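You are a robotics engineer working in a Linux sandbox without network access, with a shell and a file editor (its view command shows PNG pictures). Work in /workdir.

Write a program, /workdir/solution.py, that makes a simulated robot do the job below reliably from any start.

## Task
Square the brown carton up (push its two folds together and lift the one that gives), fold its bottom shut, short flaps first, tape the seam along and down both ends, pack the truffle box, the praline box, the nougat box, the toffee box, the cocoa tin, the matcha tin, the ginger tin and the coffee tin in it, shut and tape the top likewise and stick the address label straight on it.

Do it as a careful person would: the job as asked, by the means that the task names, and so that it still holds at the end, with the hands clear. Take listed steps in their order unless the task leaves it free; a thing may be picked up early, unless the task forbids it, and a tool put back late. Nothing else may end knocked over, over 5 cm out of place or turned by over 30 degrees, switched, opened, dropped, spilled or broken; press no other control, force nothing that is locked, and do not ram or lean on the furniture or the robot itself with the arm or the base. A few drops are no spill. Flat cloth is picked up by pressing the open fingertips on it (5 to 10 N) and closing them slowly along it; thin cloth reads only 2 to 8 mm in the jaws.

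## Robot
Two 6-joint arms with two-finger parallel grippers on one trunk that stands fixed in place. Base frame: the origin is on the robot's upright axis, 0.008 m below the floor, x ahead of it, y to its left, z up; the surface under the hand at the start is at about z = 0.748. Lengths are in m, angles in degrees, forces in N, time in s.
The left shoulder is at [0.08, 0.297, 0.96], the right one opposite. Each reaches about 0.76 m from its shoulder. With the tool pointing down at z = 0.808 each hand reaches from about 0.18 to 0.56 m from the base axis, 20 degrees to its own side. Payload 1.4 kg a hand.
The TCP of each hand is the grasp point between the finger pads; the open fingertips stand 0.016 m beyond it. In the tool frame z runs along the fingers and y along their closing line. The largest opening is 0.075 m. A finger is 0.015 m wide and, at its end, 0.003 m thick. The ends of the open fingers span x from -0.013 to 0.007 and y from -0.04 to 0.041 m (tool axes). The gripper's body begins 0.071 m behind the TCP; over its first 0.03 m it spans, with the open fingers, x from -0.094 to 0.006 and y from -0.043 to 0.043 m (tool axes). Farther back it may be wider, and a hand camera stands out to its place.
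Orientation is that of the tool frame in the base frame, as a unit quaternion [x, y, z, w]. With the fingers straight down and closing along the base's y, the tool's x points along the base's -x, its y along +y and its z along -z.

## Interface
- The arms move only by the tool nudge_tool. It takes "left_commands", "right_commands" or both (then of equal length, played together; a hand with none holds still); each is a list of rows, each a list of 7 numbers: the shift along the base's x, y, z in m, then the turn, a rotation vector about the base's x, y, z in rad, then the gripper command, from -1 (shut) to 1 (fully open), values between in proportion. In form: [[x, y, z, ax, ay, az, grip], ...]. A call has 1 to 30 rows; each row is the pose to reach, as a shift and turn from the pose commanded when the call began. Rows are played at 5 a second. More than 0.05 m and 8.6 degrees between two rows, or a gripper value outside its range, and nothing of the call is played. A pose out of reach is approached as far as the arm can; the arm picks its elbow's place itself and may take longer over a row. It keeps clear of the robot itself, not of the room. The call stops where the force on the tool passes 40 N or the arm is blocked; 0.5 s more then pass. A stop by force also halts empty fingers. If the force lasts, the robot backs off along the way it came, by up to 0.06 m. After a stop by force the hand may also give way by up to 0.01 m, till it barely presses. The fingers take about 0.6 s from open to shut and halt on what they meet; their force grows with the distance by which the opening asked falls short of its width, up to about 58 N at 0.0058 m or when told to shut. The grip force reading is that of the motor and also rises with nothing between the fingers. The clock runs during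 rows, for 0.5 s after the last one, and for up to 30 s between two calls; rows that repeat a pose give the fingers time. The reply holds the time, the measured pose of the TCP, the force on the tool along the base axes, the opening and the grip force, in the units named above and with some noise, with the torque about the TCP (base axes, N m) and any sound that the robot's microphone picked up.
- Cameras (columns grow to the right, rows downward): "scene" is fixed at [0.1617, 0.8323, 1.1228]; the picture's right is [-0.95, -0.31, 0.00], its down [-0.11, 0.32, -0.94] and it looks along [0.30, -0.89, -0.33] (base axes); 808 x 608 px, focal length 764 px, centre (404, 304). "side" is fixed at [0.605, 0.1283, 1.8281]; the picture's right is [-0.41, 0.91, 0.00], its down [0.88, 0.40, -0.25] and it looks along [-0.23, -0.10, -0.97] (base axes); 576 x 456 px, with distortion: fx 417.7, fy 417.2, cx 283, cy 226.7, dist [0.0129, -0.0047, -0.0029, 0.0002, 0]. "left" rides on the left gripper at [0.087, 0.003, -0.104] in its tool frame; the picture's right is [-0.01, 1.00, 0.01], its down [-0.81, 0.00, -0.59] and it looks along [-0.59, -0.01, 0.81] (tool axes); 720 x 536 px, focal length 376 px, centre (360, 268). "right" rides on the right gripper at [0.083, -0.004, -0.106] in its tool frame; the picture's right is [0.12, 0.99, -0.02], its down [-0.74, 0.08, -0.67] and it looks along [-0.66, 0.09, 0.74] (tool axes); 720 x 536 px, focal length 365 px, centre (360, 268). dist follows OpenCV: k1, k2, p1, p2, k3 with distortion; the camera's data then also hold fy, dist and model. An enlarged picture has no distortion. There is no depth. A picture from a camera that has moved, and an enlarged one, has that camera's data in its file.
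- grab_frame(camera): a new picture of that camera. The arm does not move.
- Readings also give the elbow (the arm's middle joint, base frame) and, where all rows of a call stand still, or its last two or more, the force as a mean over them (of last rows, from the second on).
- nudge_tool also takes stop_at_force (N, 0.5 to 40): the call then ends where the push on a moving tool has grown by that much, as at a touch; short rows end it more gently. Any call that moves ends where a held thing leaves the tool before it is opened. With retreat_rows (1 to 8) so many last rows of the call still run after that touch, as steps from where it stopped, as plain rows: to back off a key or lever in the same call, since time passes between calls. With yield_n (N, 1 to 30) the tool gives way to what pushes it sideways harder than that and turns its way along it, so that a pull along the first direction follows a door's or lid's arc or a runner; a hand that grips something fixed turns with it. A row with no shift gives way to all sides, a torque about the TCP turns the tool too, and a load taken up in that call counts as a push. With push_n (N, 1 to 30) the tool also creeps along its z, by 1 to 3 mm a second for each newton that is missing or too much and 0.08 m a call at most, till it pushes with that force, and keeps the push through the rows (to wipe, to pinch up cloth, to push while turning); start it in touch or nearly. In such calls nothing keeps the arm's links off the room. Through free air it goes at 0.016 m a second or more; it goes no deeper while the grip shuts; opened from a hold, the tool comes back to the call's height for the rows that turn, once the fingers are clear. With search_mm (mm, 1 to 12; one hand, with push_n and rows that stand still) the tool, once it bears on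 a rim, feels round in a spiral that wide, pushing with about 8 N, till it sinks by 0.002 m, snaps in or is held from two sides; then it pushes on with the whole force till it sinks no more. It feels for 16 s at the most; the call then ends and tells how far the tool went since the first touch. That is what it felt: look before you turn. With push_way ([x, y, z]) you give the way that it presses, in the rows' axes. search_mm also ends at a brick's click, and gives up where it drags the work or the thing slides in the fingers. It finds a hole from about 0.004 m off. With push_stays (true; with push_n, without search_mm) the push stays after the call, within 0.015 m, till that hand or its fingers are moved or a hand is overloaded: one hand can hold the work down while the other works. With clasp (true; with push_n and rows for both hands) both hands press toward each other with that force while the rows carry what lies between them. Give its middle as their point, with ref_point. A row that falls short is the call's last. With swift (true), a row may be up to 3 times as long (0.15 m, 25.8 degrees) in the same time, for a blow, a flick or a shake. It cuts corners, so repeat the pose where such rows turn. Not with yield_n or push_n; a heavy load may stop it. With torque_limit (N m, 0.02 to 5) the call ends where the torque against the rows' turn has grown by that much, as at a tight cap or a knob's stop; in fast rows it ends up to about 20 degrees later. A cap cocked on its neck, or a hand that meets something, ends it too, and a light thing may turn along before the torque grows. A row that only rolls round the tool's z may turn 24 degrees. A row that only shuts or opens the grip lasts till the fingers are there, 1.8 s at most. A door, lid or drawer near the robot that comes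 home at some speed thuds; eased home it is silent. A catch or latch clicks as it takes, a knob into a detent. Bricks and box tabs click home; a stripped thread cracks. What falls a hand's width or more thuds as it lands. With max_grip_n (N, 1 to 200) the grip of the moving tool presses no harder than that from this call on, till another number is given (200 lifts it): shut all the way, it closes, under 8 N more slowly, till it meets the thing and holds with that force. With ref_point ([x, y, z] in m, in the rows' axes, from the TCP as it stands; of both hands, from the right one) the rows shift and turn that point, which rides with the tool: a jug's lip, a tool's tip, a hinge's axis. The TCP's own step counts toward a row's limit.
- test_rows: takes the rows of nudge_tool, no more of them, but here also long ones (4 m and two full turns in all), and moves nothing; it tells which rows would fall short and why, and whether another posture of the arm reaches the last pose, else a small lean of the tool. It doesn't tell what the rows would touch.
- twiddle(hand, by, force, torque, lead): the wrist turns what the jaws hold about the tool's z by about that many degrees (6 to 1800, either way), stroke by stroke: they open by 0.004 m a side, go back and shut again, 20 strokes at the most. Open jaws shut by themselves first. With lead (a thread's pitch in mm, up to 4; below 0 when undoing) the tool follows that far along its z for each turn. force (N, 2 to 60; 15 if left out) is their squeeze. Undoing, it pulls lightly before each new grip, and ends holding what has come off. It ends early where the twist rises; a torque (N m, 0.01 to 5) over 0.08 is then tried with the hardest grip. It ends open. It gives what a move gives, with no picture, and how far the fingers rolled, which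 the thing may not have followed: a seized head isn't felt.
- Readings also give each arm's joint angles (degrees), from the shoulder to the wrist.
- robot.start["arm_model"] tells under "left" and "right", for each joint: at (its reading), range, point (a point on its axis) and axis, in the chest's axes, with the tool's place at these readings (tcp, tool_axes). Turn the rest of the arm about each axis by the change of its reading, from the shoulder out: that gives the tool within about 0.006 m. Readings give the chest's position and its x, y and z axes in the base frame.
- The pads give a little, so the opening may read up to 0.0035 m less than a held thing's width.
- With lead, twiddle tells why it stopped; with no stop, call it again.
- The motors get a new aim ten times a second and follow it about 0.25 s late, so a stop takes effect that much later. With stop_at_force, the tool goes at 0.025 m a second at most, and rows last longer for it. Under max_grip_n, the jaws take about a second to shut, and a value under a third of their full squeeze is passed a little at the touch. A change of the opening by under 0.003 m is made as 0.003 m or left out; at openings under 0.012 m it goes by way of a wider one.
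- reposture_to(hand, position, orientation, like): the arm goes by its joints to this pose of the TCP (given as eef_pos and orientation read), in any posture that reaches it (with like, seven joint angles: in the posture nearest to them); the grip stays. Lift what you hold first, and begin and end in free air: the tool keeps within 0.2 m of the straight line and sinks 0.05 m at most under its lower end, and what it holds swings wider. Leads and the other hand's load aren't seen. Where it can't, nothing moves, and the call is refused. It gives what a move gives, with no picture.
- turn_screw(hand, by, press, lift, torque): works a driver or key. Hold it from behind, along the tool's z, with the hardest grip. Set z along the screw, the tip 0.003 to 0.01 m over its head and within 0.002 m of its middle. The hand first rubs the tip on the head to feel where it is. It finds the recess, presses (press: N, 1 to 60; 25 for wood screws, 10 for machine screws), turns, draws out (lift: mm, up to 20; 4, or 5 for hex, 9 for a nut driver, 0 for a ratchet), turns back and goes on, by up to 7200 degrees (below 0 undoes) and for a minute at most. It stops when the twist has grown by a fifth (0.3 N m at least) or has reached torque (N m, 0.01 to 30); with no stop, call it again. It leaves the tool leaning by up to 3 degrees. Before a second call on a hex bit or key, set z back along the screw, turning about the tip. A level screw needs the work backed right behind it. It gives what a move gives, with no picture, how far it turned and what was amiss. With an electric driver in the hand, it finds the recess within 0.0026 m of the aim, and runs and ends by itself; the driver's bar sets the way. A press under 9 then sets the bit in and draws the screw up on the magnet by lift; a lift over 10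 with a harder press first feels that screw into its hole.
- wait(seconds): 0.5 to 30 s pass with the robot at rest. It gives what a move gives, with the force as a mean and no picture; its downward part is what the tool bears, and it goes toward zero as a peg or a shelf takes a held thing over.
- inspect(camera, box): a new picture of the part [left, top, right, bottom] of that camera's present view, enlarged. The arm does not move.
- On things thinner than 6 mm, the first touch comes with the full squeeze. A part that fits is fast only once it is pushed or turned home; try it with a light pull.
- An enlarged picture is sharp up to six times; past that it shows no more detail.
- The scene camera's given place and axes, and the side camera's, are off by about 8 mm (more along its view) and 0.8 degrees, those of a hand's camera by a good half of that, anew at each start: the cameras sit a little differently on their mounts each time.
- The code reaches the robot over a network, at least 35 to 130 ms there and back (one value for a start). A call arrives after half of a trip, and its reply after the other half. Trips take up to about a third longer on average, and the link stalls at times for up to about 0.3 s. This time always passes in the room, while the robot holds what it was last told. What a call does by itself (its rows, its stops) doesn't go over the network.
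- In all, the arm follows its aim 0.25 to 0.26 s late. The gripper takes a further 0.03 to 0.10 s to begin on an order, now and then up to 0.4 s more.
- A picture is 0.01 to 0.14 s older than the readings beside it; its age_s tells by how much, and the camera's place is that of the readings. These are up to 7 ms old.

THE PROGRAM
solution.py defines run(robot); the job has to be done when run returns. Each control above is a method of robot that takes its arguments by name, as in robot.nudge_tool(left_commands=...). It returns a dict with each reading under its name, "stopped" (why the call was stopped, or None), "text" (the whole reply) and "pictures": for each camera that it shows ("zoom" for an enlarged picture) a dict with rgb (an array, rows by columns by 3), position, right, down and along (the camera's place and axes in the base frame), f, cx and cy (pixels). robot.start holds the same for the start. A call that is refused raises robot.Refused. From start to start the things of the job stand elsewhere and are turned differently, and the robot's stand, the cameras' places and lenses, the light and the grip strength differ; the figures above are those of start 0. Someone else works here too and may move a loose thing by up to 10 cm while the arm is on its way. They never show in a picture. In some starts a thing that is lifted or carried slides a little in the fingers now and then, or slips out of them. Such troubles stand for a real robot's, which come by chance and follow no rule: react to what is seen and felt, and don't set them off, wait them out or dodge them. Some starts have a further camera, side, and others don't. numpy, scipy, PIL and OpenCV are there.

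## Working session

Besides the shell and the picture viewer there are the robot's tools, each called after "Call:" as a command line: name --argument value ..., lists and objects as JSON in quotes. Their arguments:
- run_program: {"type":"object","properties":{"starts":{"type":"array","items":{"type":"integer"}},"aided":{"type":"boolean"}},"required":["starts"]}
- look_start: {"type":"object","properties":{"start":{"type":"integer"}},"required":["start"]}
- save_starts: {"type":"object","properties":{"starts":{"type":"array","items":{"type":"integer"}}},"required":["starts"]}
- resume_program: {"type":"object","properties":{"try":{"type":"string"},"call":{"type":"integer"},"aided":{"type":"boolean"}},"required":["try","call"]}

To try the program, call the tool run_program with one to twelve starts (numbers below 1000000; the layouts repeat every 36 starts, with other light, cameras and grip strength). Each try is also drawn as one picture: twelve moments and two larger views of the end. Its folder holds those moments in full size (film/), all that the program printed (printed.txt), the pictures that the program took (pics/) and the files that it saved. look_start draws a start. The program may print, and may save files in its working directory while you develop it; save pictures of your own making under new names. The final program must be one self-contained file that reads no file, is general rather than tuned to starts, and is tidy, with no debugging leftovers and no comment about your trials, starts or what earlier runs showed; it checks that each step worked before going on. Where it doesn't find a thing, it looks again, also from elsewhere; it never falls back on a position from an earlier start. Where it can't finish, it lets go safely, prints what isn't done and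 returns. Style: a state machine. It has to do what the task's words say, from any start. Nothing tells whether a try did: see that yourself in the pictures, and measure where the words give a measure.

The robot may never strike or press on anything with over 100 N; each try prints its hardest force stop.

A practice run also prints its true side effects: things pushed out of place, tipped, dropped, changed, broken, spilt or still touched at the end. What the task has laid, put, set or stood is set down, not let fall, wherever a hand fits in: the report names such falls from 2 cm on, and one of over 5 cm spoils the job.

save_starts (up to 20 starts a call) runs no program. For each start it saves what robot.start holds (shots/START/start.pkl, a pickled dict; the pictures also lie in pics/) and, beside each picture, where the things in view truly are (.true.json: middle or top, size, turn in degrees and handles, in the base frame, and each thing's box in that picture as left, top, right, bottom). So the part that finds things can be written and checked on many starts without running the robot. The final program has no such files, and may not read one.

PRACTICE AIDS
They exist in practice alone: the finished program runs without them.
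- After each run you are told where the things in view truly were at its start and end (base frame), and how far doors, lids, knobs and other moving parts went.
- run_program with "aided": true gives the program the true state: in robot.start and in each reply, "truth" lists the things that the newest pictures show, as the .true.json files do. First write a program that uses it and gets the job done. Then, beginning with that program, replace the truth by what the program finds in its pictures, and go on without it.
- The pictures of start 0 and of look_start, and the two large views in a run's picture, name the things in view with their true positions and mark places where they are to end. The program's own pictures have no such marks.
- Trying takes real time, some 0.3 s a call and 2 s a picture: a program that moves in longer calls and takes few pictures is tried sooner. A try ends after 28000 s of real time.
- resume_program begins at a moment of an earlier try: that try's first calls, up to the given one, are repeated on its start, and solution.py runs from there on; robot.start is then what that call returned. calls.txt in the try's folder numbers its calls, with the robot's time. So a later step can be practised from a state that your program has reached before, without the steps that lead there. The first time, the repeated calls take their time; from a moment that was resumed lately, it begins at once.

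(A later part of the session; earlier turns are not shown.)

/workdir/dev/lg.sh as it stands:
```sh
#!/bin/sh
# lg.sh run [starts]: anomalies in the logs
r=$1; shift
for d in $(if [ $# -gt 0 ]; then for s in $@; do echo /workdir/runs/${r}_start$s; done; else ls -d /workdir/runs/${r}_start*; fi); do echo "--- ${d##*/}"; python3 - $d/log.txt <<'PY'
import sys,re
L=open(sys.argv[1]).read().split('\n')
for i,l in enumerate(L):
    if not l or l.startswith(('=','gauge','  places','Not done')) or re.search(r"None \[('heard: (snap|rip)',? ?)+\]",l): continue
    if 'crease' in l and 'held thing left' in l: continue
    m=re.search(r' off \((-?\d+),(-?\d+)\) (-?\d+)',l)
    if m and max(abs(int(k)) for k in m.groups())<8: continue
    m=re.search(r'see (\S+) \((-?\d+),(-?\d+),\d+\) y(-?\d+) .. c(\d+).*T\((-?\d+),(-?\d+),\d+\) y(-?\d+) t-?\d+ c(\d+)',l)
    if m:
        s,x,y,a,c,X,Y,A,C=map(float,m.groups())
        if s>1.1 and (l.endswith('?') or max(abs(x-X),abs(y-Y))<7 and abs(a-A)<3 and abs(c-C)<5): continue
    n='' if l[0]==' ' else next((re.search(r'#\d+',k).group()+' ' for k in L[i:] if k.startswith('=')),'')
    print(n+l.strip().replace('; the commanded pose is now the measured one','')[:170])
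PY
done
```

View /tmp/g1.png

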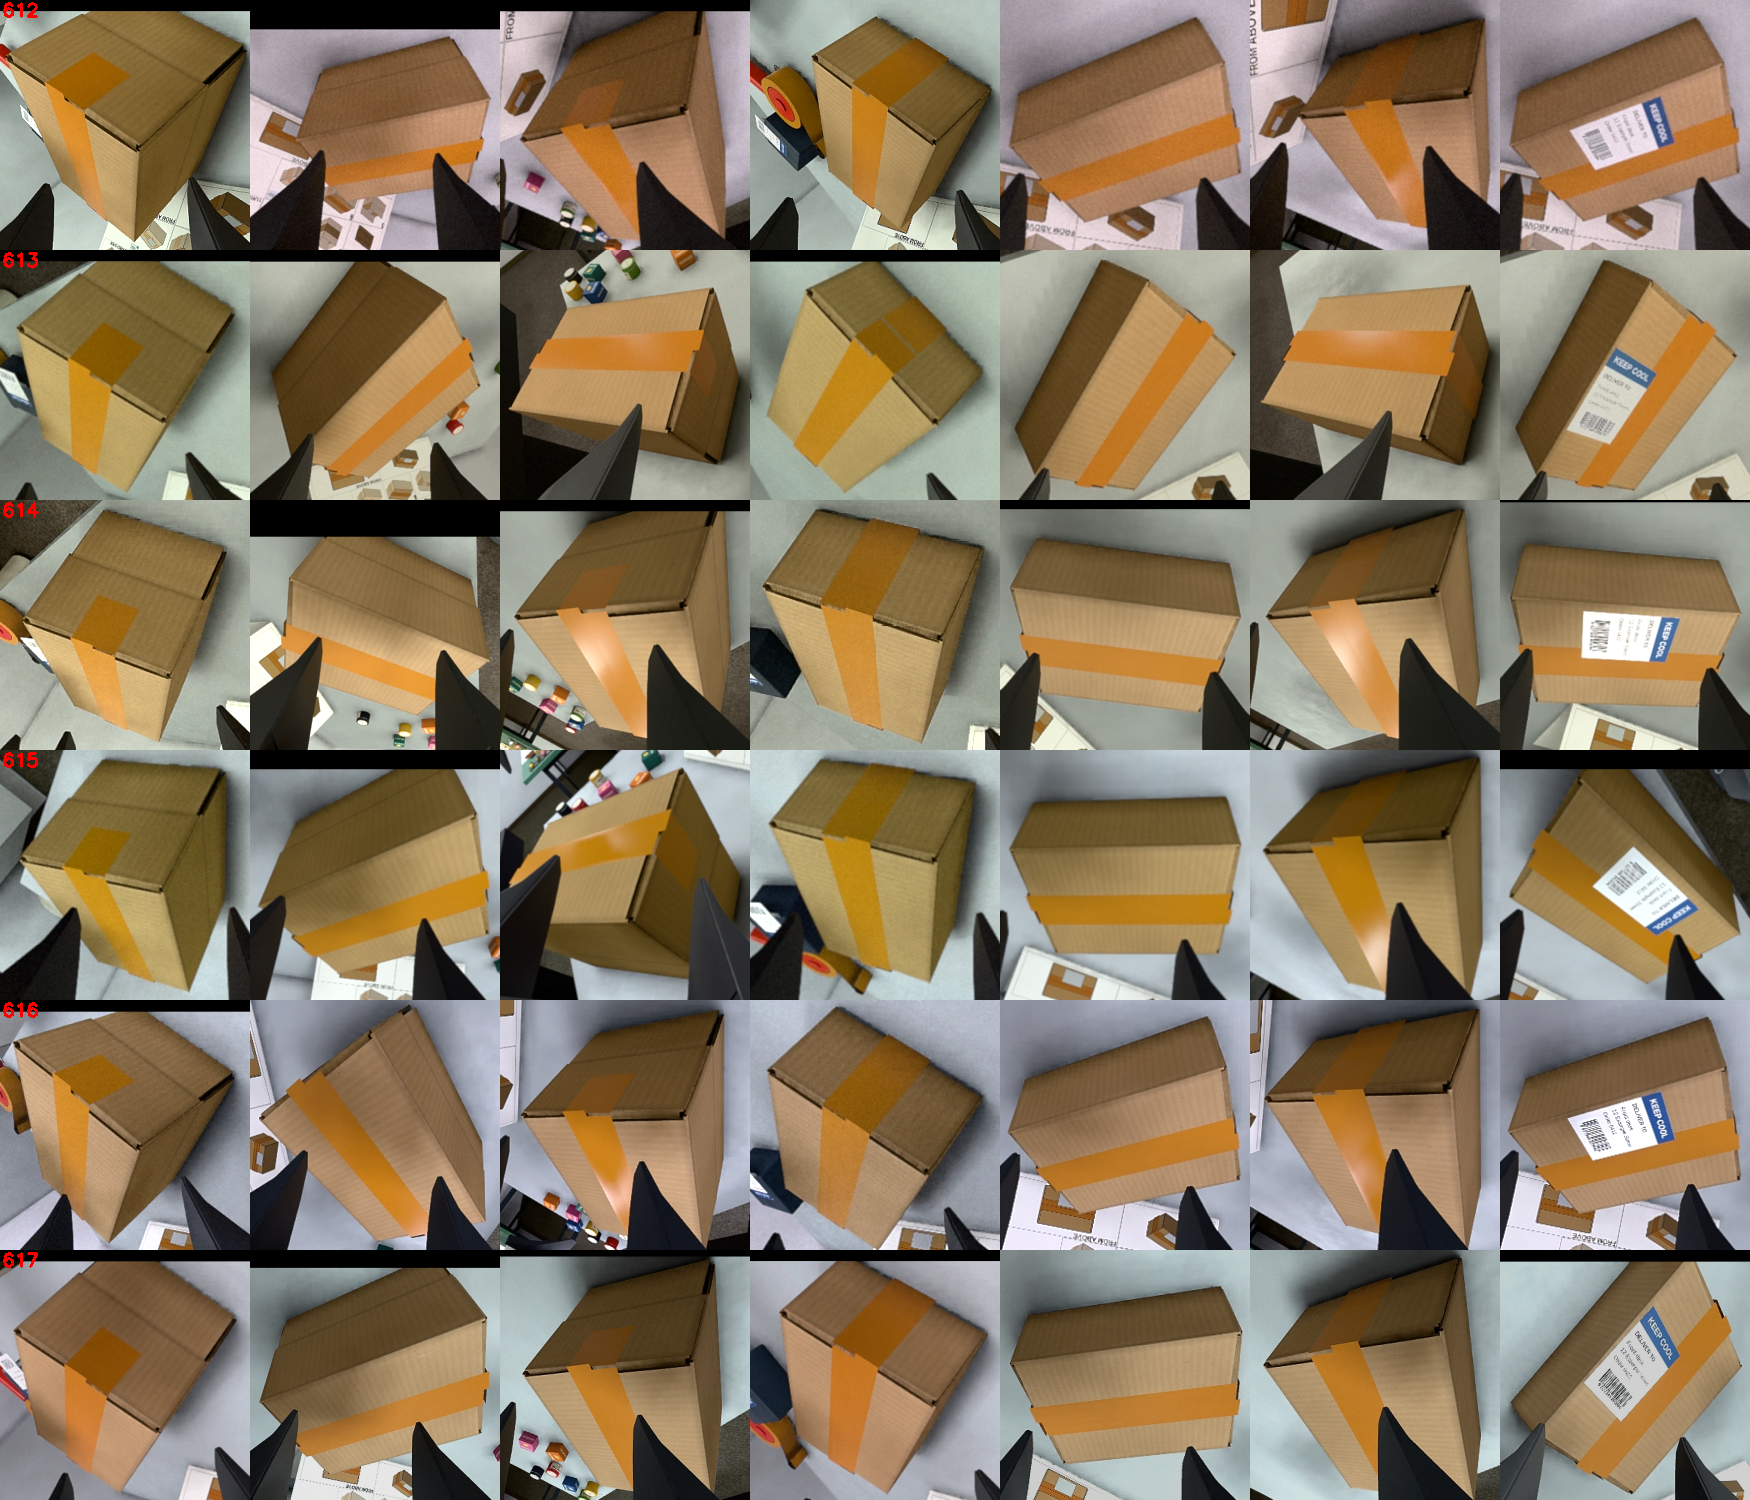

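View /tmp/g.png

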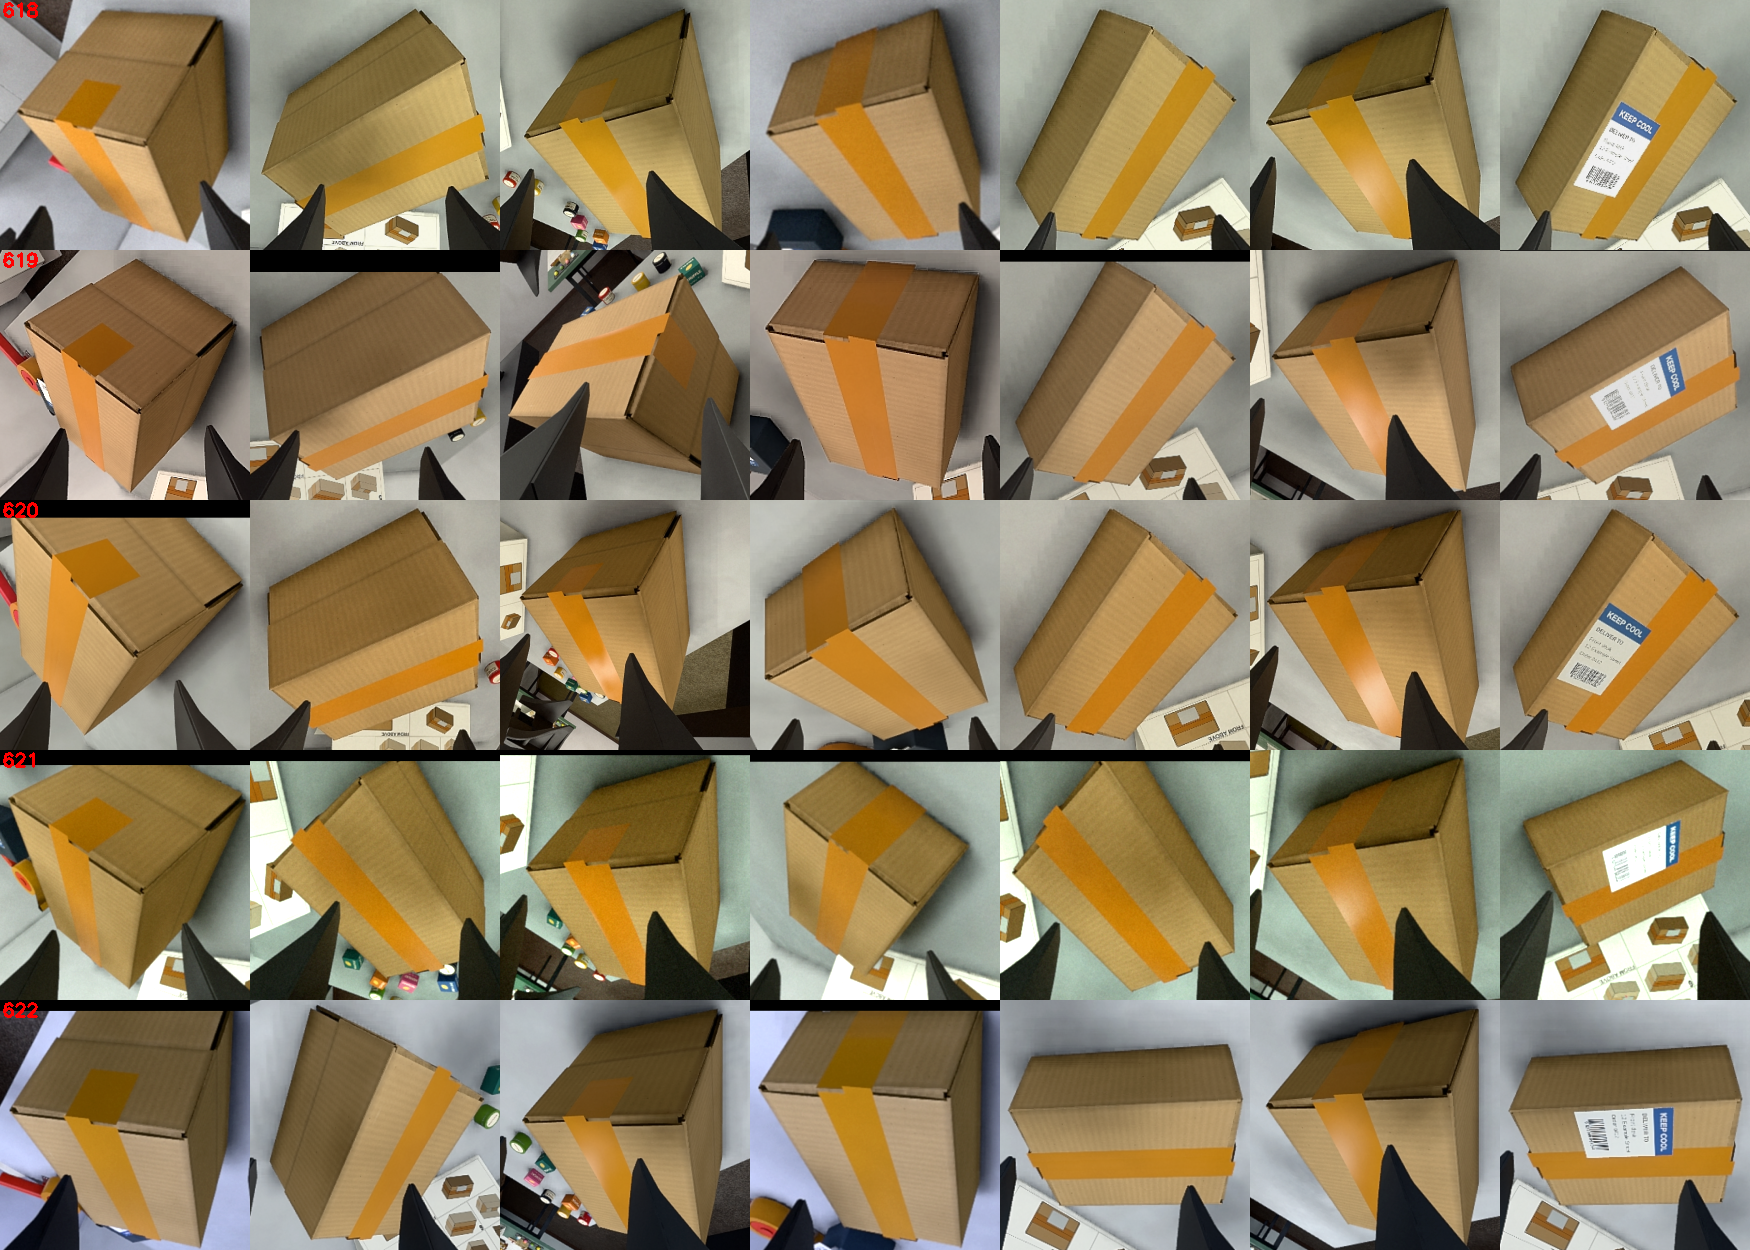

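View /workdir/runs/133_start635/film.png

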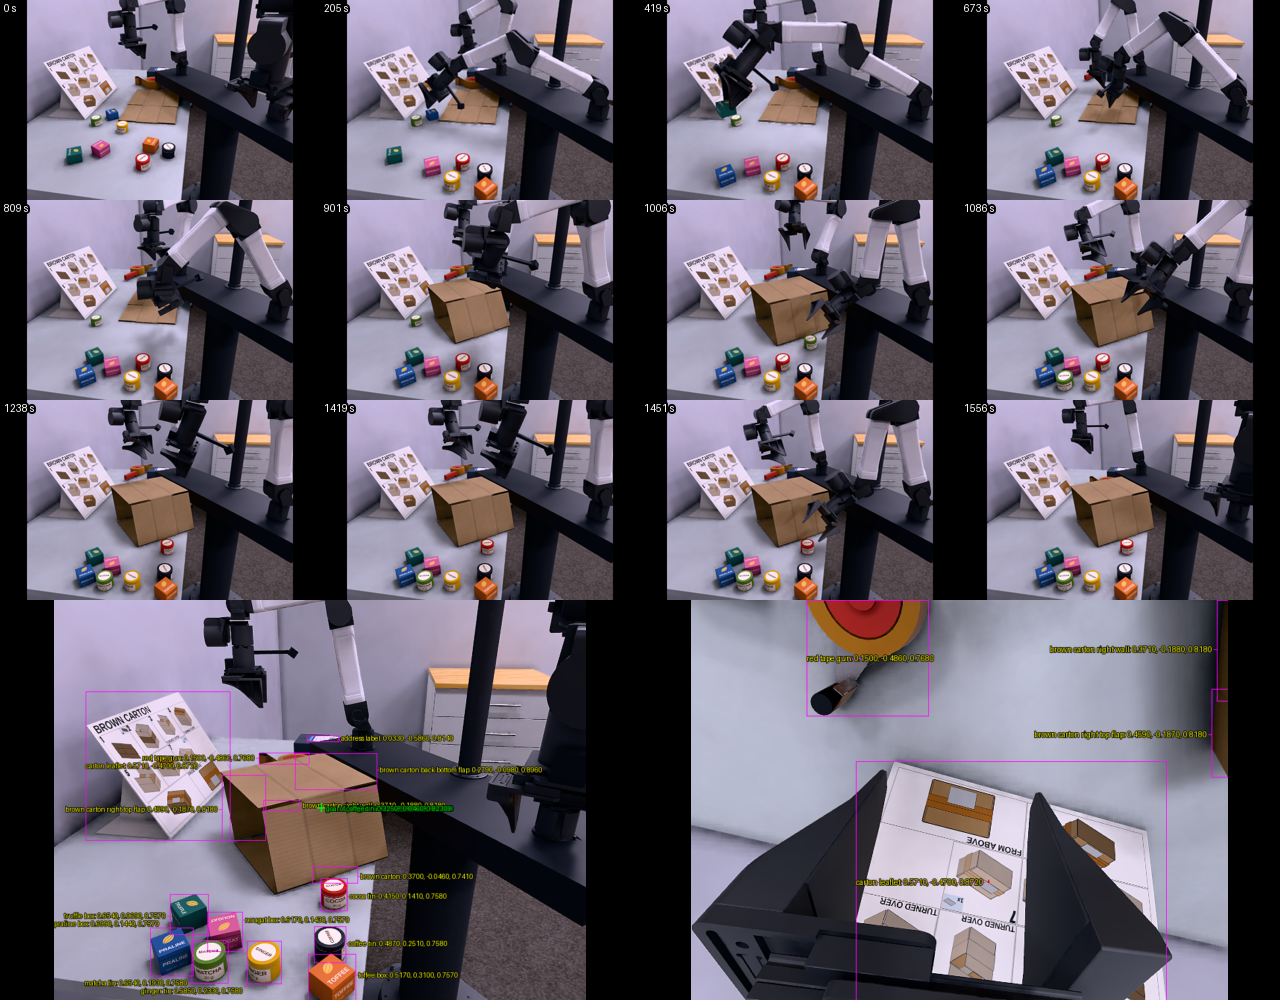

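```bash
cd /workdir; cat dev/spy.py; sed -n '/^class Arm/,/^class Rig/p' src/2_rig.py
```

```text
# ================================================================ development layer
import glob, io, os, pickle, time, traceback
np.set_printoptions(precision=3, suppress=True, linewidth=170)


def dumps(x):
    class P(pickle.Pickler):
        def persistent_id(s, o):
            if isinstance(o, type) and globals().get(o.__name__) is o and o.__name__ != 'Counter':
                return o.__name__
            if isinstance(o, np.ndarray) and o.dtype == np.uint8 and o.ndim == 3 and o.size > 1e6:
                return cv2.imencode('.jpg', o, [cv2.IMWRITE_JPEG_QUALITY, 97])[1].tobytes()
            if isinstance(o, Colour):
                return next((k for k in ('BROWN', 'RED', 'AMBER', 'NAVY', 'DARK', 'WHITE', 'CREAM') if globals()[k] is o), None)
    f = io.BytesIO(); P(f, 4).dump(x); return f.getvalue()


def load(path):
    class U(pickle.Unpickler):
        def persistent_load(s, k): return cv2.imdecode(np.frombuffer(k, np.uint8), 1) if isinstance(k, bytes) else globals()[k]
    return U(open(path, 'rb')).load()


shout = print
if '__file__' not in globals() or 'dev' not in __file__:
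    def print(*a, **k): shout(*a, file=open('log.txt', 'a'))


def mm(v): return '(' + ','.join('%.0f' % (k * 1e3) for k in v) + ')'


Thing.upset = False


class Spy(Job):
    LOUD, doubts, unknown, near_enough, gun_taken = (), 0, [], {}, None

    def __init__(s, robot):
        s.n, s.truth, s.G, s.t, s.cpu = 0, {}, Pose(), 0, time.process_time()
        s.note(robot.start)
        super().__init__(robot)

    def note(s, r):
        s.t = r.get('time', s.t)
        s.truth.update({t['name']: dict(t, n=s.n) for t in r.get('truth') or []})

    def call(s, name, **k):
        s.n += 1
        r = super().call(name, **k); s.note(r)
        if name == 'nudge_tool':
            s.extra += [l for l in r['text'].split('\n') if not (l.startswith(('left_', 'right_', 'chest', 'time', 'stops so far')) or 'joints allow' in l)]
            open('truths.pkl', 'ab').write(pickle.dumps((s.n, s.truth, [(a.q, a.width, a.force, a.nominal.solve(Pose(a.command.p + k[a.name + '_commands'][-1][:3], Rotation.from_rotvec(k[a.name + '_commands'][-1][3:6]).as_matrix() @ a.command.R))[0] + a.errors[:6] if a.name + '_commands' in k else None, a.bias) for a in s.arms])))
        return r

    def play(s, rows, **k):
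        s.extra = []
        stopped = super().play(rows, **k)
        who = [f.name for f in traceback.extract_stack()[:-1] if f.name not in ('play', 'go', 'call', 'follow', 'move', 'approach')][-2:]
        line = '#%d %.0fs %s ' % (s.n, s.t, '.'.join(who)) + ' '.join(
            '%s%s e%s F%s w%.0f' % (a.name[0], mm(a.pose @ a.aim.at - Z * (s.table.z if s.table else 0)), mm(-a.lag()), mm(a.force / 1e3), a.width * 1e3)
            for a in rows) + ' | ' + s.carton_truth() + (' !! %s %s' % (stopped or '', s.extra) if s.extra or stopped else '')
        open('trace.txt', 'a').write(line + '\n')
        if stopped or any('rip' not in e for e in s.extra): print('  !!', s.n, '.'.join(who), stopped, [e[:90] for e in s.extra])
        return stopped

    def true_carton(s):
        T, c = s.truth, s.carton
        if c is None or 'brown carton back wall' not in T: return None
        middle = s.G @ ((vec(*T['brown carton']['centre']) + T['brown carton back wall']['centre']) / 2)
        flaps = [t for k, t in T.items() if k.endswith('flap')]
        yaw = c.pose.yaw + wrap(T['brown carton']['yaw'] + s.G.yaw - c.pose.yaw, 180)
        c = c.placed(vec(*middle[:2], s.table.z), yaw, c.lying)
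        near = {k: min(flaps, key=lambda t: norm(s.G @ vec(*t['pivot']) - c.hinge(k)[0].p)) for k in c.folds}
        return middle, yaw, T['brown carton']['tilt'], T['brown carton left wall']['now'], {k: t['now'] for k, t in near.items()}, near

    def carton_truth(s):
        try:
            middle, yaw, tilt, corner, folds, _ = s.true_carton()
            return 'T%s y%.0f t%.0f c%.0f f%s' % (mm(middle - Z * s.table.z), yaw, tilt, corner, '/'.join('%.0f' % f for f in folds.values())) + '?' * (s.n - min(s.truth[k]['n'] for k in ('brown carton', 'brown carton back wall', 'brown carton left wall')) > 3)
        except Exception:
            return ''

    def look(s, arm=None):
        view = super().look(arm); view.name = '%d%s' % (s.n, arm.name[0] if arm else 's')
        d = dict(view.__dict__, rgb=cv2.imencode('.png', view.rgb, [cv2.IMWRITE_PNG_COMPRESSION, 1])[1], arm=arm and arm.name)
        os.makedirs('v', exist_ok=True); open('v/%s.pkl' % view.name, 'wb').write(dumps((d, s.truth)))
        return view

    def calibrate(s):
        views = super().calibrate()
        t = s.truth.get('brown carton')
        if t:
            s.G = flat(s.carton.foot, s.carton.pose.yaw) @ flat((vec(*t['centre']) + s.truth['brown carton back wall']['centre']) / 2 * (1, 1, 0) + Z * t['foot_top_z'][0], t['yaw']).inv()
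            print('gauge', mm(s.G @ s.carton.foot - s.carton.foot), '%.1f' % s.G.yaw)
        return views

    def true_pose(s, thing):
        t = s.truth.get({'tape gun': 'red tape gun', 'label feeder': 'address label'}.get(thing.name, thing.name))
        return t and flat(s.G @ vec(*t['centre']), t.get('yaw', 0) + s.G.yaw + 90 * (thing is s.feeder))

    def compare(s, thing, limit=0):
        t = s.true_pose(thing)
        if t and thing.pose:
            d, a = (thing.pose.p - t.p)[:2], 0 if isinstance(thing, Tin) else wrap(thing.pose.yaw - t.yaw, 90 if isinstance(thing, Box) else 360)
            if norm(d) > limit or abs(a) > limit * 1e3: print('  #%d %s off %s %.0f' % (s.n, thing.name, mm(d), a))

    def find(s, thing, views, allowed=True):
        r = super().find(thing, views, allowed)
        if allowed is True: s.compare(thing, .008) if r else print('  not found', thing.name)
        return r

    def review_goods(s):
        was = [g.pose for g in s.goods]; r = super().review_goods()
        for g, p in zip(s.goods, was):
            if g.pose is not p: print('  #%d MOVED %s by %s' % (s.n, g.name, mm(g.pose.p - p.p))); s.compare(g)
        return r

    def confirm(s, thing, arm):
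        try: return super().confirm(thing, arm)
        finally: s.compare(thing, .004)

    def fit_carton(s, views, guess, *a, **k):
        r = super().fit_carton(views, guess, *a, **k)
        open('fits.pkl', 'ab').write(dumps(([v.name for v in views], guess, s.table.z, s.G, s.truth, s.state)))
        s.fitted = max(getattr(s, 'fitted', (0, 0, 0)), (s.n, *r[:2]), key=lambda k: k[:2])
        return r

    def seen(s, tag):
        _, share, c = s.fitted
        print('  #%d %s %.2f %s y%.0f %s c%.0f f%s | %s' % (s.n, tag, share, mm(c.middle - Z * s.table.z), c.pose.yaw, 'LY' if c.lying else 'UP', c.corner,
                                                          '/'.join('%.0f' % f for f in c.folds.values()), s.carton_truth()))

    def see_carton(s, *others):
        try: return super().see_carton(*others)
        finally: s.seen('see')

    def confirm_carton(s, *a, **k):
        try: return super().confirm_carton(*a, **k)
        except Trouble:
            s.seen('CONF'); raise

    def see_roller(s):
        r = super().see_roller(); print('  #%d slip' % s.n, mm(s.right.grip @ r - Gun.ROLLER)); return r

    def bare_spots(s):
        r = super().bare_spots(); print('  #%d bare %d facing %.2f' % (s.n, r, unit(s.right.pose @ s.mounts[s.right].p - s.carton.hinge('right')[0].p) @ s.carton.pose.R[:, 0])); return r

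    def course(s):
        print('  places', [mm(p.foot[:2]) + '%.0f' % p.pose.yaw for p in s.places]); return super().course()

    def step(s):
        was = s.state
        super().step(); s.keep()
        print('= %s -> %s #%d %.0fs cpu%.0f' % (was, s.state, s.n, s.t, time.process_time() - s.cpu), flush=True)
        if UNTIL(s): s.state = None

    def keep(s):
        robot, s.robot = s.robot, None
        open('s%d.pkl' % s.n, 'wb').write(dumps(s)); s.robot = robot
        open('index.txt', 'a').write('%d %.2f %.4f %.4f\n' % (s.n, s.t, *s.left.read_pose.p[:2]))


def resumed(robot):
    """RESUME = folder pattern, e.g. '105_start4[46]'. Takes the last state saved before the resumed call."""
    r, found = robot.start, []
    for d in glob.glob('/workdir/runs/' + RESUME):
        calls = [(abs(float(l.split()[1]) - r['time']), int(l.split()[0])) for l in open(d + '/calls.txt') if l[0].isdigit()]
        dt, call = min(calls, key=lambda k: (round(k[0], 2), -k[1]))
        n = max((k for k in (int(l.split()[0]) for l in open(d + '/index.txt')) if k <= call), default=None)
        if n and dt < 25:
            job = load(d + '/s%d.pkl' % n)
            found.append((norm(np.array(job.left.model['tcp']) - r['arm_model']['left']['tcp']) + norm(np.array(job.right.model['tcp']) - r['arm_model']['right']['tcp']) + dt * 1e-3 if 'arm_model' in r else dt, d, n, job))
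    _, d, n, job = min(found, key=lambda k: k[0])
    job.robot, job.cpu = robot, time.process_time(); job.note(r); job.heard = []
    for a in job.arms:
        was = a.read_pose; a.read(r)
        if norm(was.p - a.read_pose.p) > .003: a.restart(); a.adrift = True
    shout('resumed', d[14:], n)
    return job


def run(robot):
    job = resumed(robot) if robot.start['time'] > 1 else Spy(robot)
    HOOK(job)
    try: job.run()
    except Exception as e:
        print(traceback.format_exc()); shout('CRASH', repr(e))
    shout('done', job.done, dict(job.failures), job.n)


def HOOK(job): pass
def UNTIL(job): return False
RESUME = 0
class Arm:
    FULL = .075
    MOST = np.radians([5, 5, 5, 14, 14, 8])

    def __init__(self, name, model, reading):
        self.name, self.model, self.chest = name, model, Pose(reading['chest position'])
        self.chain = self.nominal = Chain(model, self.chest)
        self.side, self.errors = np.sign(self.chain.base[1]), np.zeros(15)
        self.held, self.grip, self.busy, self.adrift = None, None, False, False
        self.read(reading)
        self.opening = self.width
        self.restart()

    def calibrate(self, errors):
        """Take these errors into account: six joint offsets, the base's shift, the camera's shift and turn."""
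        q = self.solve(self.aim.pose)[0] + errors[:6] - self.errors[:6]
        self.errors, self.chain = errors, Chain(self.model, self.chest + errors[6:9])
        self.aim = Aim(self.chain.pose(q), self.aim.force, None, self.aim.at)

    def camera(self, read_q, mount, errors=None):
        """Where the hand's camera truly is at these joint readings."""
        errors = self.errors if errors is None else errors
        return self.nominal.pose(read_q + errors[:6]) @ mount @ twist(errors[9:]) + errors[6:9]

    def read(self, reading):
        key = self.name + '_'
        self.read_pose = Pose(reading[key + 'eef_pos'], Rotation.from_quat(reading[key + 'orientation']).as_matrix())
        self.read_q = self.nominal.solve(self.read_pose)[0]
        self.force = np.array(reading.get(key + 'mean force', reading[key + 'ft_force']))
        self.width, self.squeeze = reading[key + 'gripper_width'], reading[key + 'gripper_force']

    def restart(self):
        """After a stop the arm is told to stay where it is."""
        self.command, self.aim = self.read_pose, Aim(self.pose)
        self.relax()

    def relax(self):
        self.bias, self.shift = np.zeros(6), np.zeros(3)

    @property
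    def q(self):
        return self.read_q + self.errors[:6]

    @property
    def pose(self):
        return self.chain.pose(self.q)

    def solve(self, pose):
        return self.chain.solve(pose)

    def reach(self, pose):
        return self.solve(pose)[1]

    def hand(self, opening=None):
        balls = hand_balls(self.width if opening is None else opening)
        return np.vstack([balls, self.held.balls(self.grip.inv())]) if self.held else balls

    def balls(self, Q=None, hand=None):
        """The room that the other arm has to leave to this one."""
        centres, radii = self.chain.balls(self.q if Q is None else Q, self.hand() if hand is None else hand)
        index = np.arange(len(radii)) - len(self.chain.link)
        return centres, radii + np.select([index < 0, index < len(hand_balls(0))], (.03, .02))

    def row(self, aim):
        """The command that brings the soft arm, with its offsets, to an aim."""
        q = self.solve(aim.pose + self.shift)[0]
        forces = [(aim.force, aim.pose @ aim.at)]
        if self.held:
            forces.append((Z * self.held.WEIGHT, aim.pose @ self.grip.inv() @ self.held.BALANCE))
        strain = self.chain.strain(q, forces)
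        return self.nominal.pose(np.clip(q + strain + self.bias - self.errors[:6], *(self.chain.limits + (.02, -.02)).T))

    def lag(self):
        """How far the tool's working point is from its aim."""
        return self.aim.pose @ self.aim.at - self.pose @ self.aim.at

    def correct(self):
        """Add to the joints' commands what they fell short by."""
        change = self.solve(self.aim.pose)[0] - self.q
        self.bias = (self.bias + change) / max(np.abs((self.bias + change) / self.MOST).max(), 1)

    def urge(self, shift):
        """Shift the commands from now on, without changing the aims."""
        self.shift = (self.shift + shift) / max(norm(self.shift + shift) / .04, 1)


class Rig:
```

```bash
cd /workdir; dev/lg.sh 132 23 59 | grep -v "bare 0\|slip (\|held thing left" | cut -c1-150 | head -120; head -3 runs/132_start23/log.txt runs/132_start59/log.txt
```

```text
--- 132_start23
not found label feeder
not found tape gun
#43 truffle box off (-1,-6) -13
not found label feeder
not found label feeder
not found tape gun
not found tape gun
not found tape gun
not found tape gun
#82 toffee box off (1,-10) -1
#98 ginger tin off (-5,-10) 0
#114 nougat box off (-14,-14) -3
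#114 prepare: the nougat box has shifted
#122 see 1.07 (272,-228,7) y-126 LY c3 f-0/-0/-1/0 | T(266,-238,7) y-126 t0 c2 f-0/0/0/0
not found tape gun
#138 MOVED nougat box by (16,6,-1)
#138 nougat box off (2,-8) -1
#138 MOVED toffee box by (8,21,-1)
#138 toffee box off (13,9) -1
#138 MOVED coffee tin by (9,17,-0)
#138 coffee tin off (12,12) 0
#141 nougat box off (-9,-14) -4
#149 prepare: something lies where the nougat box is to go
#164 see 1.10 (269,-234,6) y-126 LY c2 f0/1/-3/1 | T(266,-238,7) y-126 t0 c2 f-0/0/0/0?
#174 MOVED nougat box by (8,-12,-0)
#174 nougat box off (-1,-11) -1
#174 MOVED coffee tin by (13,-2,-0)
#174 coffee tin off (9,12) 0
#203 prepare: something lies where the praline box is to go
#217 see 1.09 (267,-235,7) y-126 LY c3 f0/2/-2/1 | T(266,-238,7) y-126 t0 c2 f-0/0/0/0?
#227 MOVED ginger tin by (58,55,-0)
#230 praline box off (-7,4) -8
#230 prepare: the praline box has shifted
#237 see 1.08 (269,-232,7) y-126 LY c3 f0/4/-2/2 | T(266,-238,7) y-126 t0 c2 f-0/0/0/0
#246 MOVED praline box by (13,0,0)
#246 MOVED cocoa tin by (-3,-10,-0)
#246 cocoa tin off (0,-13) 0
#264 cocoa tin off (2,-8) 0
#286 prepare: the truffle box was not where it had been
--- 132_start59
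not found label feeder
not found tape gun
#88 ginger tin off (2,-8) 0
#102 nougat box off (-4,-10) -4
#118 praline box off (-1,-8) -0
#132 truffle box off (1,-9) -1
#256 see 1.08 (423,-123,131) y-47 UP c67 f0/1/1/-2 | T(421,-125,132) y-45 t90 c67 f0/0/0/-1?
#320 see 1.08 (437,-138,131) y-43 UP c87 f63/67/2/-3 | T(434,-137,132) y-43 t90 c88 f59/66/-0/-2?
#398 tape gun off (-9,1) -1
#477 praline box off (-3,-3) -10
#493 matcha tin off (-6,-11) 0
#515 truffle box off (2,-9) -0
#515 gather: the left hand does not reach [0.671 0.029 0.765]
#535 truffle box off (2,-8) -1
#566 see 1.10 (432,-127,130) y-74 UP c88 f90/90/91/91 | T(430,-126,133) y-74 t90 c88 f95/91/90/90?
#606 see 0.96 (322,-8,54) y-119 UP c90 f1/0/3/-0 | T(452,-77,94) y-119 t90 c88 f90/90/1/90?
#606 set_up: the carton is not to be made out
#621 see 0.99 (321,-8,54) y-119 UP c90 f1/-0/3/-1 | T(452,-77,94) y-119 t90 c88 f90/90/1/90?
#863 matcha tin off (3,-8) 0
#863 pack: the left hand does not reach [0.556 0.06  0.833]
#878 see 0.91 (320,-9,54) y-119 UP c90 f3/-1/3/-1 | T(320,-11,53) y-119 t90 c88 f0/-1/1/1?
#878 take_stock: the carton is not to be made out
#893 see 0.91 (320,-8,54) y-119 UP c90 f2/-1/3/-0 | T(320,-11,53) y-119 t90 c88 f0/-1/1/1?
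#893 take_stock: the carton is not to be made out
#908 see 0.91 (320,-8,54) y-119 UP c90 f2/-0/3/-1 | T(320,-11,53) y-119 t90 c88 f0/-1/1/1?
#908 take_stock: the carton is not to be made out
#923 see 0.91 (320,-7,54) y-119 UP c90 f2/-0/3/-0 | T(320,-11,53) y-119 t90 c88 f0/-1/1/1?
#923 take_stock: the carton is not to be made out
#938 see 0.90 (320,-7,54) y-119 UP c90 f2/-0/3/-1 | T(320,-11,53) y-119 t90 c88 f0/-1/1/1?
#938 take_stock: the carton is not to be made out
==> runs/132_start23/log.txt <==
gauge (-11,-4,8) 0.7
  not found label feeder
  not found tape gun

==> runs/132_start59/log.txt <==
gauge (-9,-3,4) 0.8
  not found label feeder
  not found tape gun
```

```bash
cd /workdir; cat dev/resurvey.py | head -60; sed -n '/^class Fit/,$p' src/3_see.py
```

```text
"""Replay the survey on saved pictures, optionally with another exposure."""
from dry import *
class Replay(Job):
    def __init__(s,run,gains={}):
        d='/workdir/runs/%s_start%s/'%tuple(run.split('_')); old=state(run,int(open(d+'index.txt').readline().split()[0]))
        s.__dict__.update(old.__dict__); s.old={t.name:t.pose for t in (old.card,old.feeder,old.gun,*old.goods)}; s.old_table=old.table
        s.goods, s.gun, s.feeder, s.card = all_goods(), Gun('tape gun'), Feeder('label feeder'), Card('card')
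        s.run_name,s.gains,s.scene_error,s.missing=run,gains,Pose(),[]
        for a in s.arms: a.calibrate(np.zeros(15))
        s.names=sorted((f[:-4] for f in os.listdir(d+'v')),key=lambda k:int(k[:-1]))
    def travel(s,*a,**k): pass
    def search(s,t,*a): s.missing.append(t.name)
    def look(s,arm=None):
        key=arm.name[0] if arm else 's'; k=[k for k in s.names if k[-1]==key][0]; s.names.remove(k); v=view(s.run_name,k); v.arm=arm
        if key in s.gains: v.rgb=np.clip(v.rgb*s.gains[key],0,255).astype(np.uint8)
        v.gain,v.glares=v.balance(); return v
def resurvey(run,levels={}):
    g={k:l*view(run,{'l':'5l','r':'6r','s':'19s'}[k]).gain[1] for k,l in levels.items()}
    j=Replay(run,g)
    try: j.survey()
    except Trouble as e: print(run,levels,'FAIL',e); return j
    T=j.old if j.old['tape gun'] else {k:flat(t['centre'],t['yaw']) for k,t in true_of(int(run.split('_')[1])).items() if 'centre' in t and 'yaw' in t}
    out=[]
    for t in (j.card,j.feeder,j.gun,*j.goods):
        o=T.get(t.name)
        if not t.pose: out.append('NO '+t.name)
        elif not o: out.append('%s at %s %.0f'%(t.name,mm(t.pose.p),t.pose.yaw))
        elif norm((t.pose.p-o.p)[:2])>.005 or (not isinstance(t,Good) and abs(wrap(t.pose.yaw-o.yaw))>3): out.append('%s %s %.0f'%(t.name,mm((t.pose.p-o.p)[:2]),wrap(t.pose.yaw-o.yaw)))
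    print(run,levels,'table',mm(j.table.pose.p-(j.old_table.pose.p if j.old_table else 0)),round(j.table.pose.yaw),out,flush=True); return j
class Fit:
    """Adjusts a shape's numbers, and each camera within its doubt, until the shape's edges lie on the pictures'."""

    def __init__(self, shape, guess, doubt, views, reaches=(28, 18, 12, 8, 5, 4, 3), step=9, cameras=None):
        n, cameras = len(guess), cameras or (lambda x: [view.pose for view in views])
        start, doubt = np.r_[guess, np.zeros(6 * len(views))], np.concatenate([doubt] + [v.doubt for v in views])
        x = start.copy()
        for reach in reaches:
            solids, poses = shape(x[:n]), cameras(x[:n])
            corners = np.vstack([s.corners for s in solids])
            varied = [(np.vstack([s.corners for s in shape(y)]), cameras(y)) for y in x[:n] + np.diag(doubt[:n]) * .01]
            J, miss, trust, self.found = [np.zeros((0, len(x)))], [[]], [[]], []
            for k, view in enumerate(views):
                own = slice(n + 6 * k, n + 6 * k + 6)
                slip = twist(x[own])
                marks = Marks(solids, view, poses[k] @ slip, step)
                if not len(marks.pixels):
                    continue
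                offset, plain = marks.offsets(reach)
                points, rows = marks.points(corners), np.zeros((len(offset), len(x)))
                shifted = [view.project(marks.points(c), p[k] @ slip) for c, p in varied]
                shifted += [view.project(points, poses[k] @ twist(y)) for y in x[own] + np.diag(view.doubt) * .01]
                rows[:, np.r_[:n, own]] = (((np.array(shifted) - marks.pixels) * marks.normals).sum(2) * 100).T
                J, miss, trust = J + [rows], miss + [offset], trust + [plain]
                self.found.append((marks, offset, plain))
            J, miss, trust = np.vstack(J), np.concatenate(miss), np.concatenate(trust)
            change = np.zeros(len(x))
            for width in reach * np.array([1, .6, .4, .3, .25, .25]):
                weighed = J.T * (trust / (1 + ((miss - J @ change) / width) ** 2) ** 2 / (1 + width) ** 2 / 3)
                change = np.linalg.solve(weighed @ J + np.eye(len(x)), weighed @ miss + (start - x) / doubt)
            x += change * doubt
        agree = trust * (np.abs(miss - J @ change) < 1.5)
        self.x, self.count, self.share = x[:n], float(agree.sum()), float(agree.sum() / max(len(agree), 1))
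        self.solids = shape(self.x)
        self.cameras = {view: pose @ twist(slip) for view, pose, slip in zip(views, cameras(self.x), x[n:].reshape(-1, 6))}

    def overlap(self, colour):
        """1 if the shape has this colour all over and nothing right beside it has, else less by the share that differs."""
        wrong, area = 0, 0
        for view, pose in self.cameras.items():
            pixels = view.lattice()[::2, ::2]
            rays = view.rays(pixels, pose)
            far = np.min([solid.met(pose.p, rays) for solid in self.solids], 0) * np.linalg.norm(rays, axis=2)
            seen, inside, alike = view.covered[::2, ::2] > np.minimum(far, 2), np.isfinite(far), colour.likeness(view.colours(pixels))
            beside = (cv2.dilate(inside.astype(np.uint8), np.ones((7, 7))) > 0) & ~inside
            wrong, area = wrong + (seen & (inside & (alike < -.5) | beside & (alike > .6))).sum(), area + (seen & inside).sum()
        return (area - wrong) / (area + 5)
```

```bash
cd /workdir; sed -n '/^class Thing/,/^class Gun/p' src/4_things.py; sed -n '/^class View/,/    def balance/p' src/3_see.py; sed -n '/^class Marks/,/def offsets/p' src/3_see.py; ls -d runs/*/v | wc -l;  ls -d runs/*/v | tr '\n' ' '
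```

```text
class Thing:
    """Something that stands upright, with its frame at its foot."""
    SURE, BORNE_OUT, TURN = .65, .33, 4

    def __init__(self, name):
        self.name, self.pose, self.upset = name, None, False

    def find(self, views, height, allowed):
        """Seek it all over the allowed part of the table."""
        place, yaw, score = seek(self.probes(lambda colour, z: votes(views, colour, height + z)), self.YAWS, allowed)
        return score > self.SURE and self.refine(views, flat(place + Z * height, yaw))

    def refine(self, views, guess):
        """Measure it near a guess. Tells how well the pictures bear it out: 0 if it is not there."""
        fit = Fit(lambda x: self.solids(flat(x[:3], x[3])), [*guess.p, guess.yaw], (.01, .01, .0015, self.TURN), views, step=6)
        there = fit.share > self.BORNE_OUT and fit.count > 12
        if there:
            self.pose = flat(fit.x[:3], fit.x[3])
        return fit.share * there

    def balls(self, pose):
        return np.column_stack([pose @ self.BALLS[:, :3], self.BALLS[:, 3]])


class Good(Thing):
    """A box or tin to be packed. If it has fallen on its side, its lid faces along x."""
    HEIGHT, WEIGHT, WIDTHS, BALANCE, BALLS = .0365, .4, (.03, .068), vec(0, 0, .018), np.array([(0, 0, .018, .028)])
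    OUTLINE, ON_SIDE, TURN, SURE = oblong(-.023, .023, -.023, .023), Pose((-HEIGHT / 2, 0, .0232), rot(Y, 90)), 15, .5

    def __init__(self, name, colour, lying=False):
        super().__init__(name)
        self.colour, self.packed, self.lying = colour, False, lying

    @property
    def square(self):
        return self.lying or isinstance(self, Box)

    def body(self, pose):
        return pose @ self.ON_SIDE if self.lying else pose

    def probes(self, votes_at):
        top = votes_at(self.colour, self.HEIGHT - .004)
        return [(votes_at(self.colour, .015), filled(self.OUTLINE * .7), .7), (top, border(self.OUTLINE * .8), .5),
                (top, border(self.OUTLINE * 1.35), -.5), (top, disc(0, 0, .05), -.3)]

    def find(self, views, height, allowed):
        """One that may have been upset is also sought lying."""
        self.lying = False
        best = super().find(views, height, allowed)
        if self.upset:
            place, turn, score = seek(Good.probes(self, lambda colour, z: votes(views, colour, height + z)), Box.YAWS, allowed)
            for lying, yaw in [(False, turn)] + [(True, turn + more) for more in (0, 45, 90, 135)] if score > .4 else ():
                trial = type(self)(self.name, self.colour, lying)
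                merit = trial.refine(views, flat(place + Z * height, yaw)) - .06 * lying
                if merit > best:
                    best, self.pose, self.lying = merit, trial.pose, lying
            if self.lying and self.printed(views, -1) > self.printed(views, 1):
                self.pose = self.pose @ flat((0, 0, 0), 180)
        return best

    def printed(self, views, end):
        """Above 0 if an end of the lying good is seen to bear print, as its lid does; below 0 if it is seen to be plain."""
        points, normal = self.body(self.pose) @ np.insert(filled(disc(0, 0, .013)), 2, self.HEIGHT * (end > 0), 1), self.pose.R[:, 0] * end
        seen = [view for view in views if unit(view.pose.p - points[0]) @ normal > .4 and view.shows(points, view.project(points)).all()]
        return sum(np.clip(view.colours(view.project(points)).std(0).max() / .08, 0, 2) - 1 for view in seen)


class Box(Good):
    YAWS = range(0, 90, 10)

    def solids(self, pose):
        return [Solid(self.body(pose), self.OUTLINE, 0, .036, self.colour)]

    def blocks(self):
        return [Block(self.body(self.pose) @ Pose(Z * .018), (.023, .023, .018))]


class Tin(Good):
    """A band of paper hides the colour of half its side."""
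    YAWS, SURE, BORNE_OUT = (0,), .65, .22

    def probes(self, votes_at):
        lid, body = votes_at(CREAM, self.HEIGHT), votes_at(self.colour, self.HEIGHT - .007)
        return [(lid, filled(disc(0, 0, .012)), .6), (lid, disc(0, 0, .028), -.4), (body, disc(0, 0, .021), .7),
                (votes_at(self.colour, .012), disc(0, 0, .01), .3), (body, disc(0, 0, .045), -.7)]

    def solids(self, pose):
        body = Solid(self.body(pose), disc(0, 0, .0233), 0, .037, self.colour)
        return [body] if self.lying else [body, Solid(pose, disc(0, 0, .018, 16), .037, .0372, CREAM)]

    def blocks(self):
        return [Block(self.body(self.pose) @ flat(Z * .0185, yaw), (.0215, .0125, .0185)) for yaw in (0, 60, 120)]


def all_goods():
    return [Box('truffle box', Colour((148, 188), (.33, 2))), Box('praline box', Colour((200, 235), (.4, 2))),
            Box('nougat box', Colour((315, 357), (.3, .8))), Box('toffee box', Colour((16, 37), (.6, 2))),
            Tin('cocoa tin', RED), Tin('matcha tin', Colour((62, 105), (.38, 2))),
            Tin('ginger tin', Colour((32, 54), (.55, 2))), Tin('coffee tin', Colour(light=(-1, .36)))]


class Gun(Thing):
class View:
    """A picture, balanced on the grey table, and its camera (x right, y down, z along)."""
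    COARSE, GLARING = 6, 250

    def __init__(self, data, arms, arm=None):
        rgb, self.f, self.centre = np.asarray(data['rgb'], np.uint8), data['f'], vec(data['cx'], data['cy']) - .5
        if data.get('dist') is not None:
            K, plain = (np.array([[self.f, 0, self.centre[0]], [0, fy, self.centre[1]], [0, 0, 1]]) for fy in (data['fy'], self.f))
            rgb = cv2.undistort(rgb, K, np.array(data['dist']), None, plain)
        self.rgb, self.size = cv2.GaussianBlur(rgb, (0, 0), .7), vec(*rgb.shape[1::-1])
        self.given = self.pose = Pose(data['position'], frame(data['along'], vec(*data['right'])))
        self.arm, self.doubt = arm, np.repeat([.0015, .004], 3)
        if arm:
            self.read_q, self.mount = arm.read_q, arm.read_pose.inv() @ self.given
            self.pose = arm.camera(self.read_q, self.mount)
        (self.gain, self.glares), self.covered = self.balance(), self.cover(arms)

    def balance(self):
class Marks:
    """Points on the outlines and cut edges of solids, as far as a camera sees them."""

    def __init__(self, solids, view, pose, step):
        self.solids, self.view = solids, view
        corners, first, lines = np.vstack([s.corners for s in solids]), 0, []
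        for k, solid in enumerate(solids):
            if solid.colour:
                lines += [(first + i, first + i, first + j, first + j, k, 0) for i, j in solid.rim(pose.p)]
            if solid.fluted and unit(pose.p - solid.corners[4]) @ solid.up > .2:
                lines.append((first + 4, first + 5, first + 6, first + 7, k, 1))
            first += len(solid.corners)
        lines = np.array(lines, int).reshape(-1, 6)
        p, q = corners[lines[:, :2]].mean(1), corners[lines[:, 2:4]].mean(1)
        length = np.linalg.norm(q - p, axis=1)
        counts = np.clip(length * view.f / np.linalg.norm((p + q) / 2 - pose.p, axis=1) / step + .5, 0, 40).astype(int)
        line = np.repeat(np.arange(len(lines)), counts)
        share = (np.arange(len(line)) - (np.cumsum(counts) - counts)[line] + .5) / counts[line]
        self.ends, self.weights = lines[line, :4], np.column_stack([1 - share, 1 - share, share, share]) / 2
        points, owners, fluted = self.points(corners), lines[line, 4], lines[line, 5] > 0
        pixels, depth = view.project(points, pose), (points - pose.p) @ pose.R[:, 2]
        along = view.project(points + ((q - p) / length[:, None])[line] * .001, pose) - pixels
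        normals = along[:, ::-1] * (1, -1) / (np.linalg.norm(along, axis=1)[:, None] + 1e-9)
        inward = view.project(np.array([s.corners.mean(0) for s in solids])[owners] * .02 + points * .98, pose)
        normals *= np.where(((pixels - inward) * normals).sum(1) < 0, -1, 1)[:, None]
        keep, rays = view.shows(points, pixels), view.rays(np.stack([pixels, pixels + normals * 1.2]), pose)
        for solid in solids:
            straight, beside = solid.met(pose.p, rays)
            alike = np.array([s.colour is solid.colour for s in solids])[owners]
            keep &= (straight > depth - .003) & (np.isinf(beside) | ~alike | fluted)
        self.ends, self.weights, self.pixels, self.normals, self.owners, self.fluted, self.depth = (
            k[keep] for k in (self.ends, self.weights, pixels, normals, owners, fluted, depth))

    def points(self, corners):
        return (corners[self.ends] * self.weights[..., None]).sum(1)

    def offsets(self, reach):
151
runs/060_start0/v runs/060_start1/v runs/061_start0/v runs/061_start1/v runs/061_start4/v runs/062_start0/v runs/062_start1/v runs/063_start1/v runs/064_start1/v runs/065_start1/v runs/066_start1/v runs/067_start1/v runs/068_start1/v runs/069_start1/v runs/070_start1/v runs/072_start1/v runs/073_start0/v runs/073_start10/v runs/073_start15/v runs/073_start2/v runs/073_start4/v runs/073_start7/v runs/076_start10/v runs/076_start15/v runs/076_start2/v runs/076_start4/v runs/077_start15/v runs/081_start3/v runs/082_start3/v runs/083_start0/v runs/083_start1/v runs/083_start12/v runs/083_start13/v runs/083_start5/v runs/083_start6/v runs/083_start8/v runs/083_start9/v runs/085_start0/v runs/086_start8/v runs/088_start5/v runs/089_start5/v runs/090_start38/v runs/090_start39/v runs/090_start40/v runs/090_start43/v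 runs/090_start46/v runs/090_start47/v runs/090_start50/v runs/090_start51/v runs/090_start52/v runs/090_start53/v runs/091_start50/v runs/092_start46/v runs/093_start36/v runs/093_start38/v runs/093_start39/v runs/093_start40/v runs/093_start41/v runs/093_start45/v runs/093_start46/v runs/093_start47/v runs/093_start50/v runs/093_start51/v runs/094_start38/v runs/095_start51/v runs/096_start38/v runs/097_start38/v runs/098_start51/v runs/099_start51/v runs/101_start38/v runs/102_start36/v runs/102_start37/v runs/102_start39/v runs/102_start40/v runs/102_start41/v runs/102_start42/v runs/102_start45/v runs/102_start47/v runs/102_start50/v runs/102_start51/v runs/103_start41/v runs/104_start41/v runs/105_start36/v runs/105_start40/v runs/105_start41/v runs/105_start42/v runs/105_start43/v runs/105_start44/v runs/105_start46/v runs/105_start47/v runs/105_start48/v runs/105_start49/v runs/105_start52/v runs/105_start53/v runs/108_start44/v runs/109_start46/v runs/110_start46/v runs/111_start46/v runs/112_start46/v runs/113_start46/v runs/114_start18/v runs/114_start19/v runs/114_start20/v runs/114_start21/v runs/114_start22/v runs/114_start23/v runs/114_start24/v runs/114_start25/v runs/116_start26/v runs/116_start27/v runs/116_start28/v runs/116_start29/v runs/116_start30/v runs/116_start31/v runs/116_start32/v runs/116_start33/v runs/116_start34/v runs/116_start35/v runs/119_start25/v runs/120_start19/v runs/121_start370/v runs/121_start375/v runs/121_start378/v runs/121_start379/v runs/121_start384/v runs/121_start385/v runs/121_start386/v runs/121_start387/v runs/121_start389/v runs/121_start391/v runs/121_start393/v runs/121_start395/v runs/123_start396/v runs/123_start397/v runs/123_start398/v runs/123_start399/v runs/123_start400/v runs/123_start401/v runs/123_start402/v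 runs/123_start403/v runs/123_start404/v runs/123_start405/v runs/123_start407/v runs/123_start408/v runs/130_start405/v runs/131_start23/v runs/132_start23/v runs/132_start418/v runs/132_start432/v runs/132_start441/v runs/132_start59/v 
```

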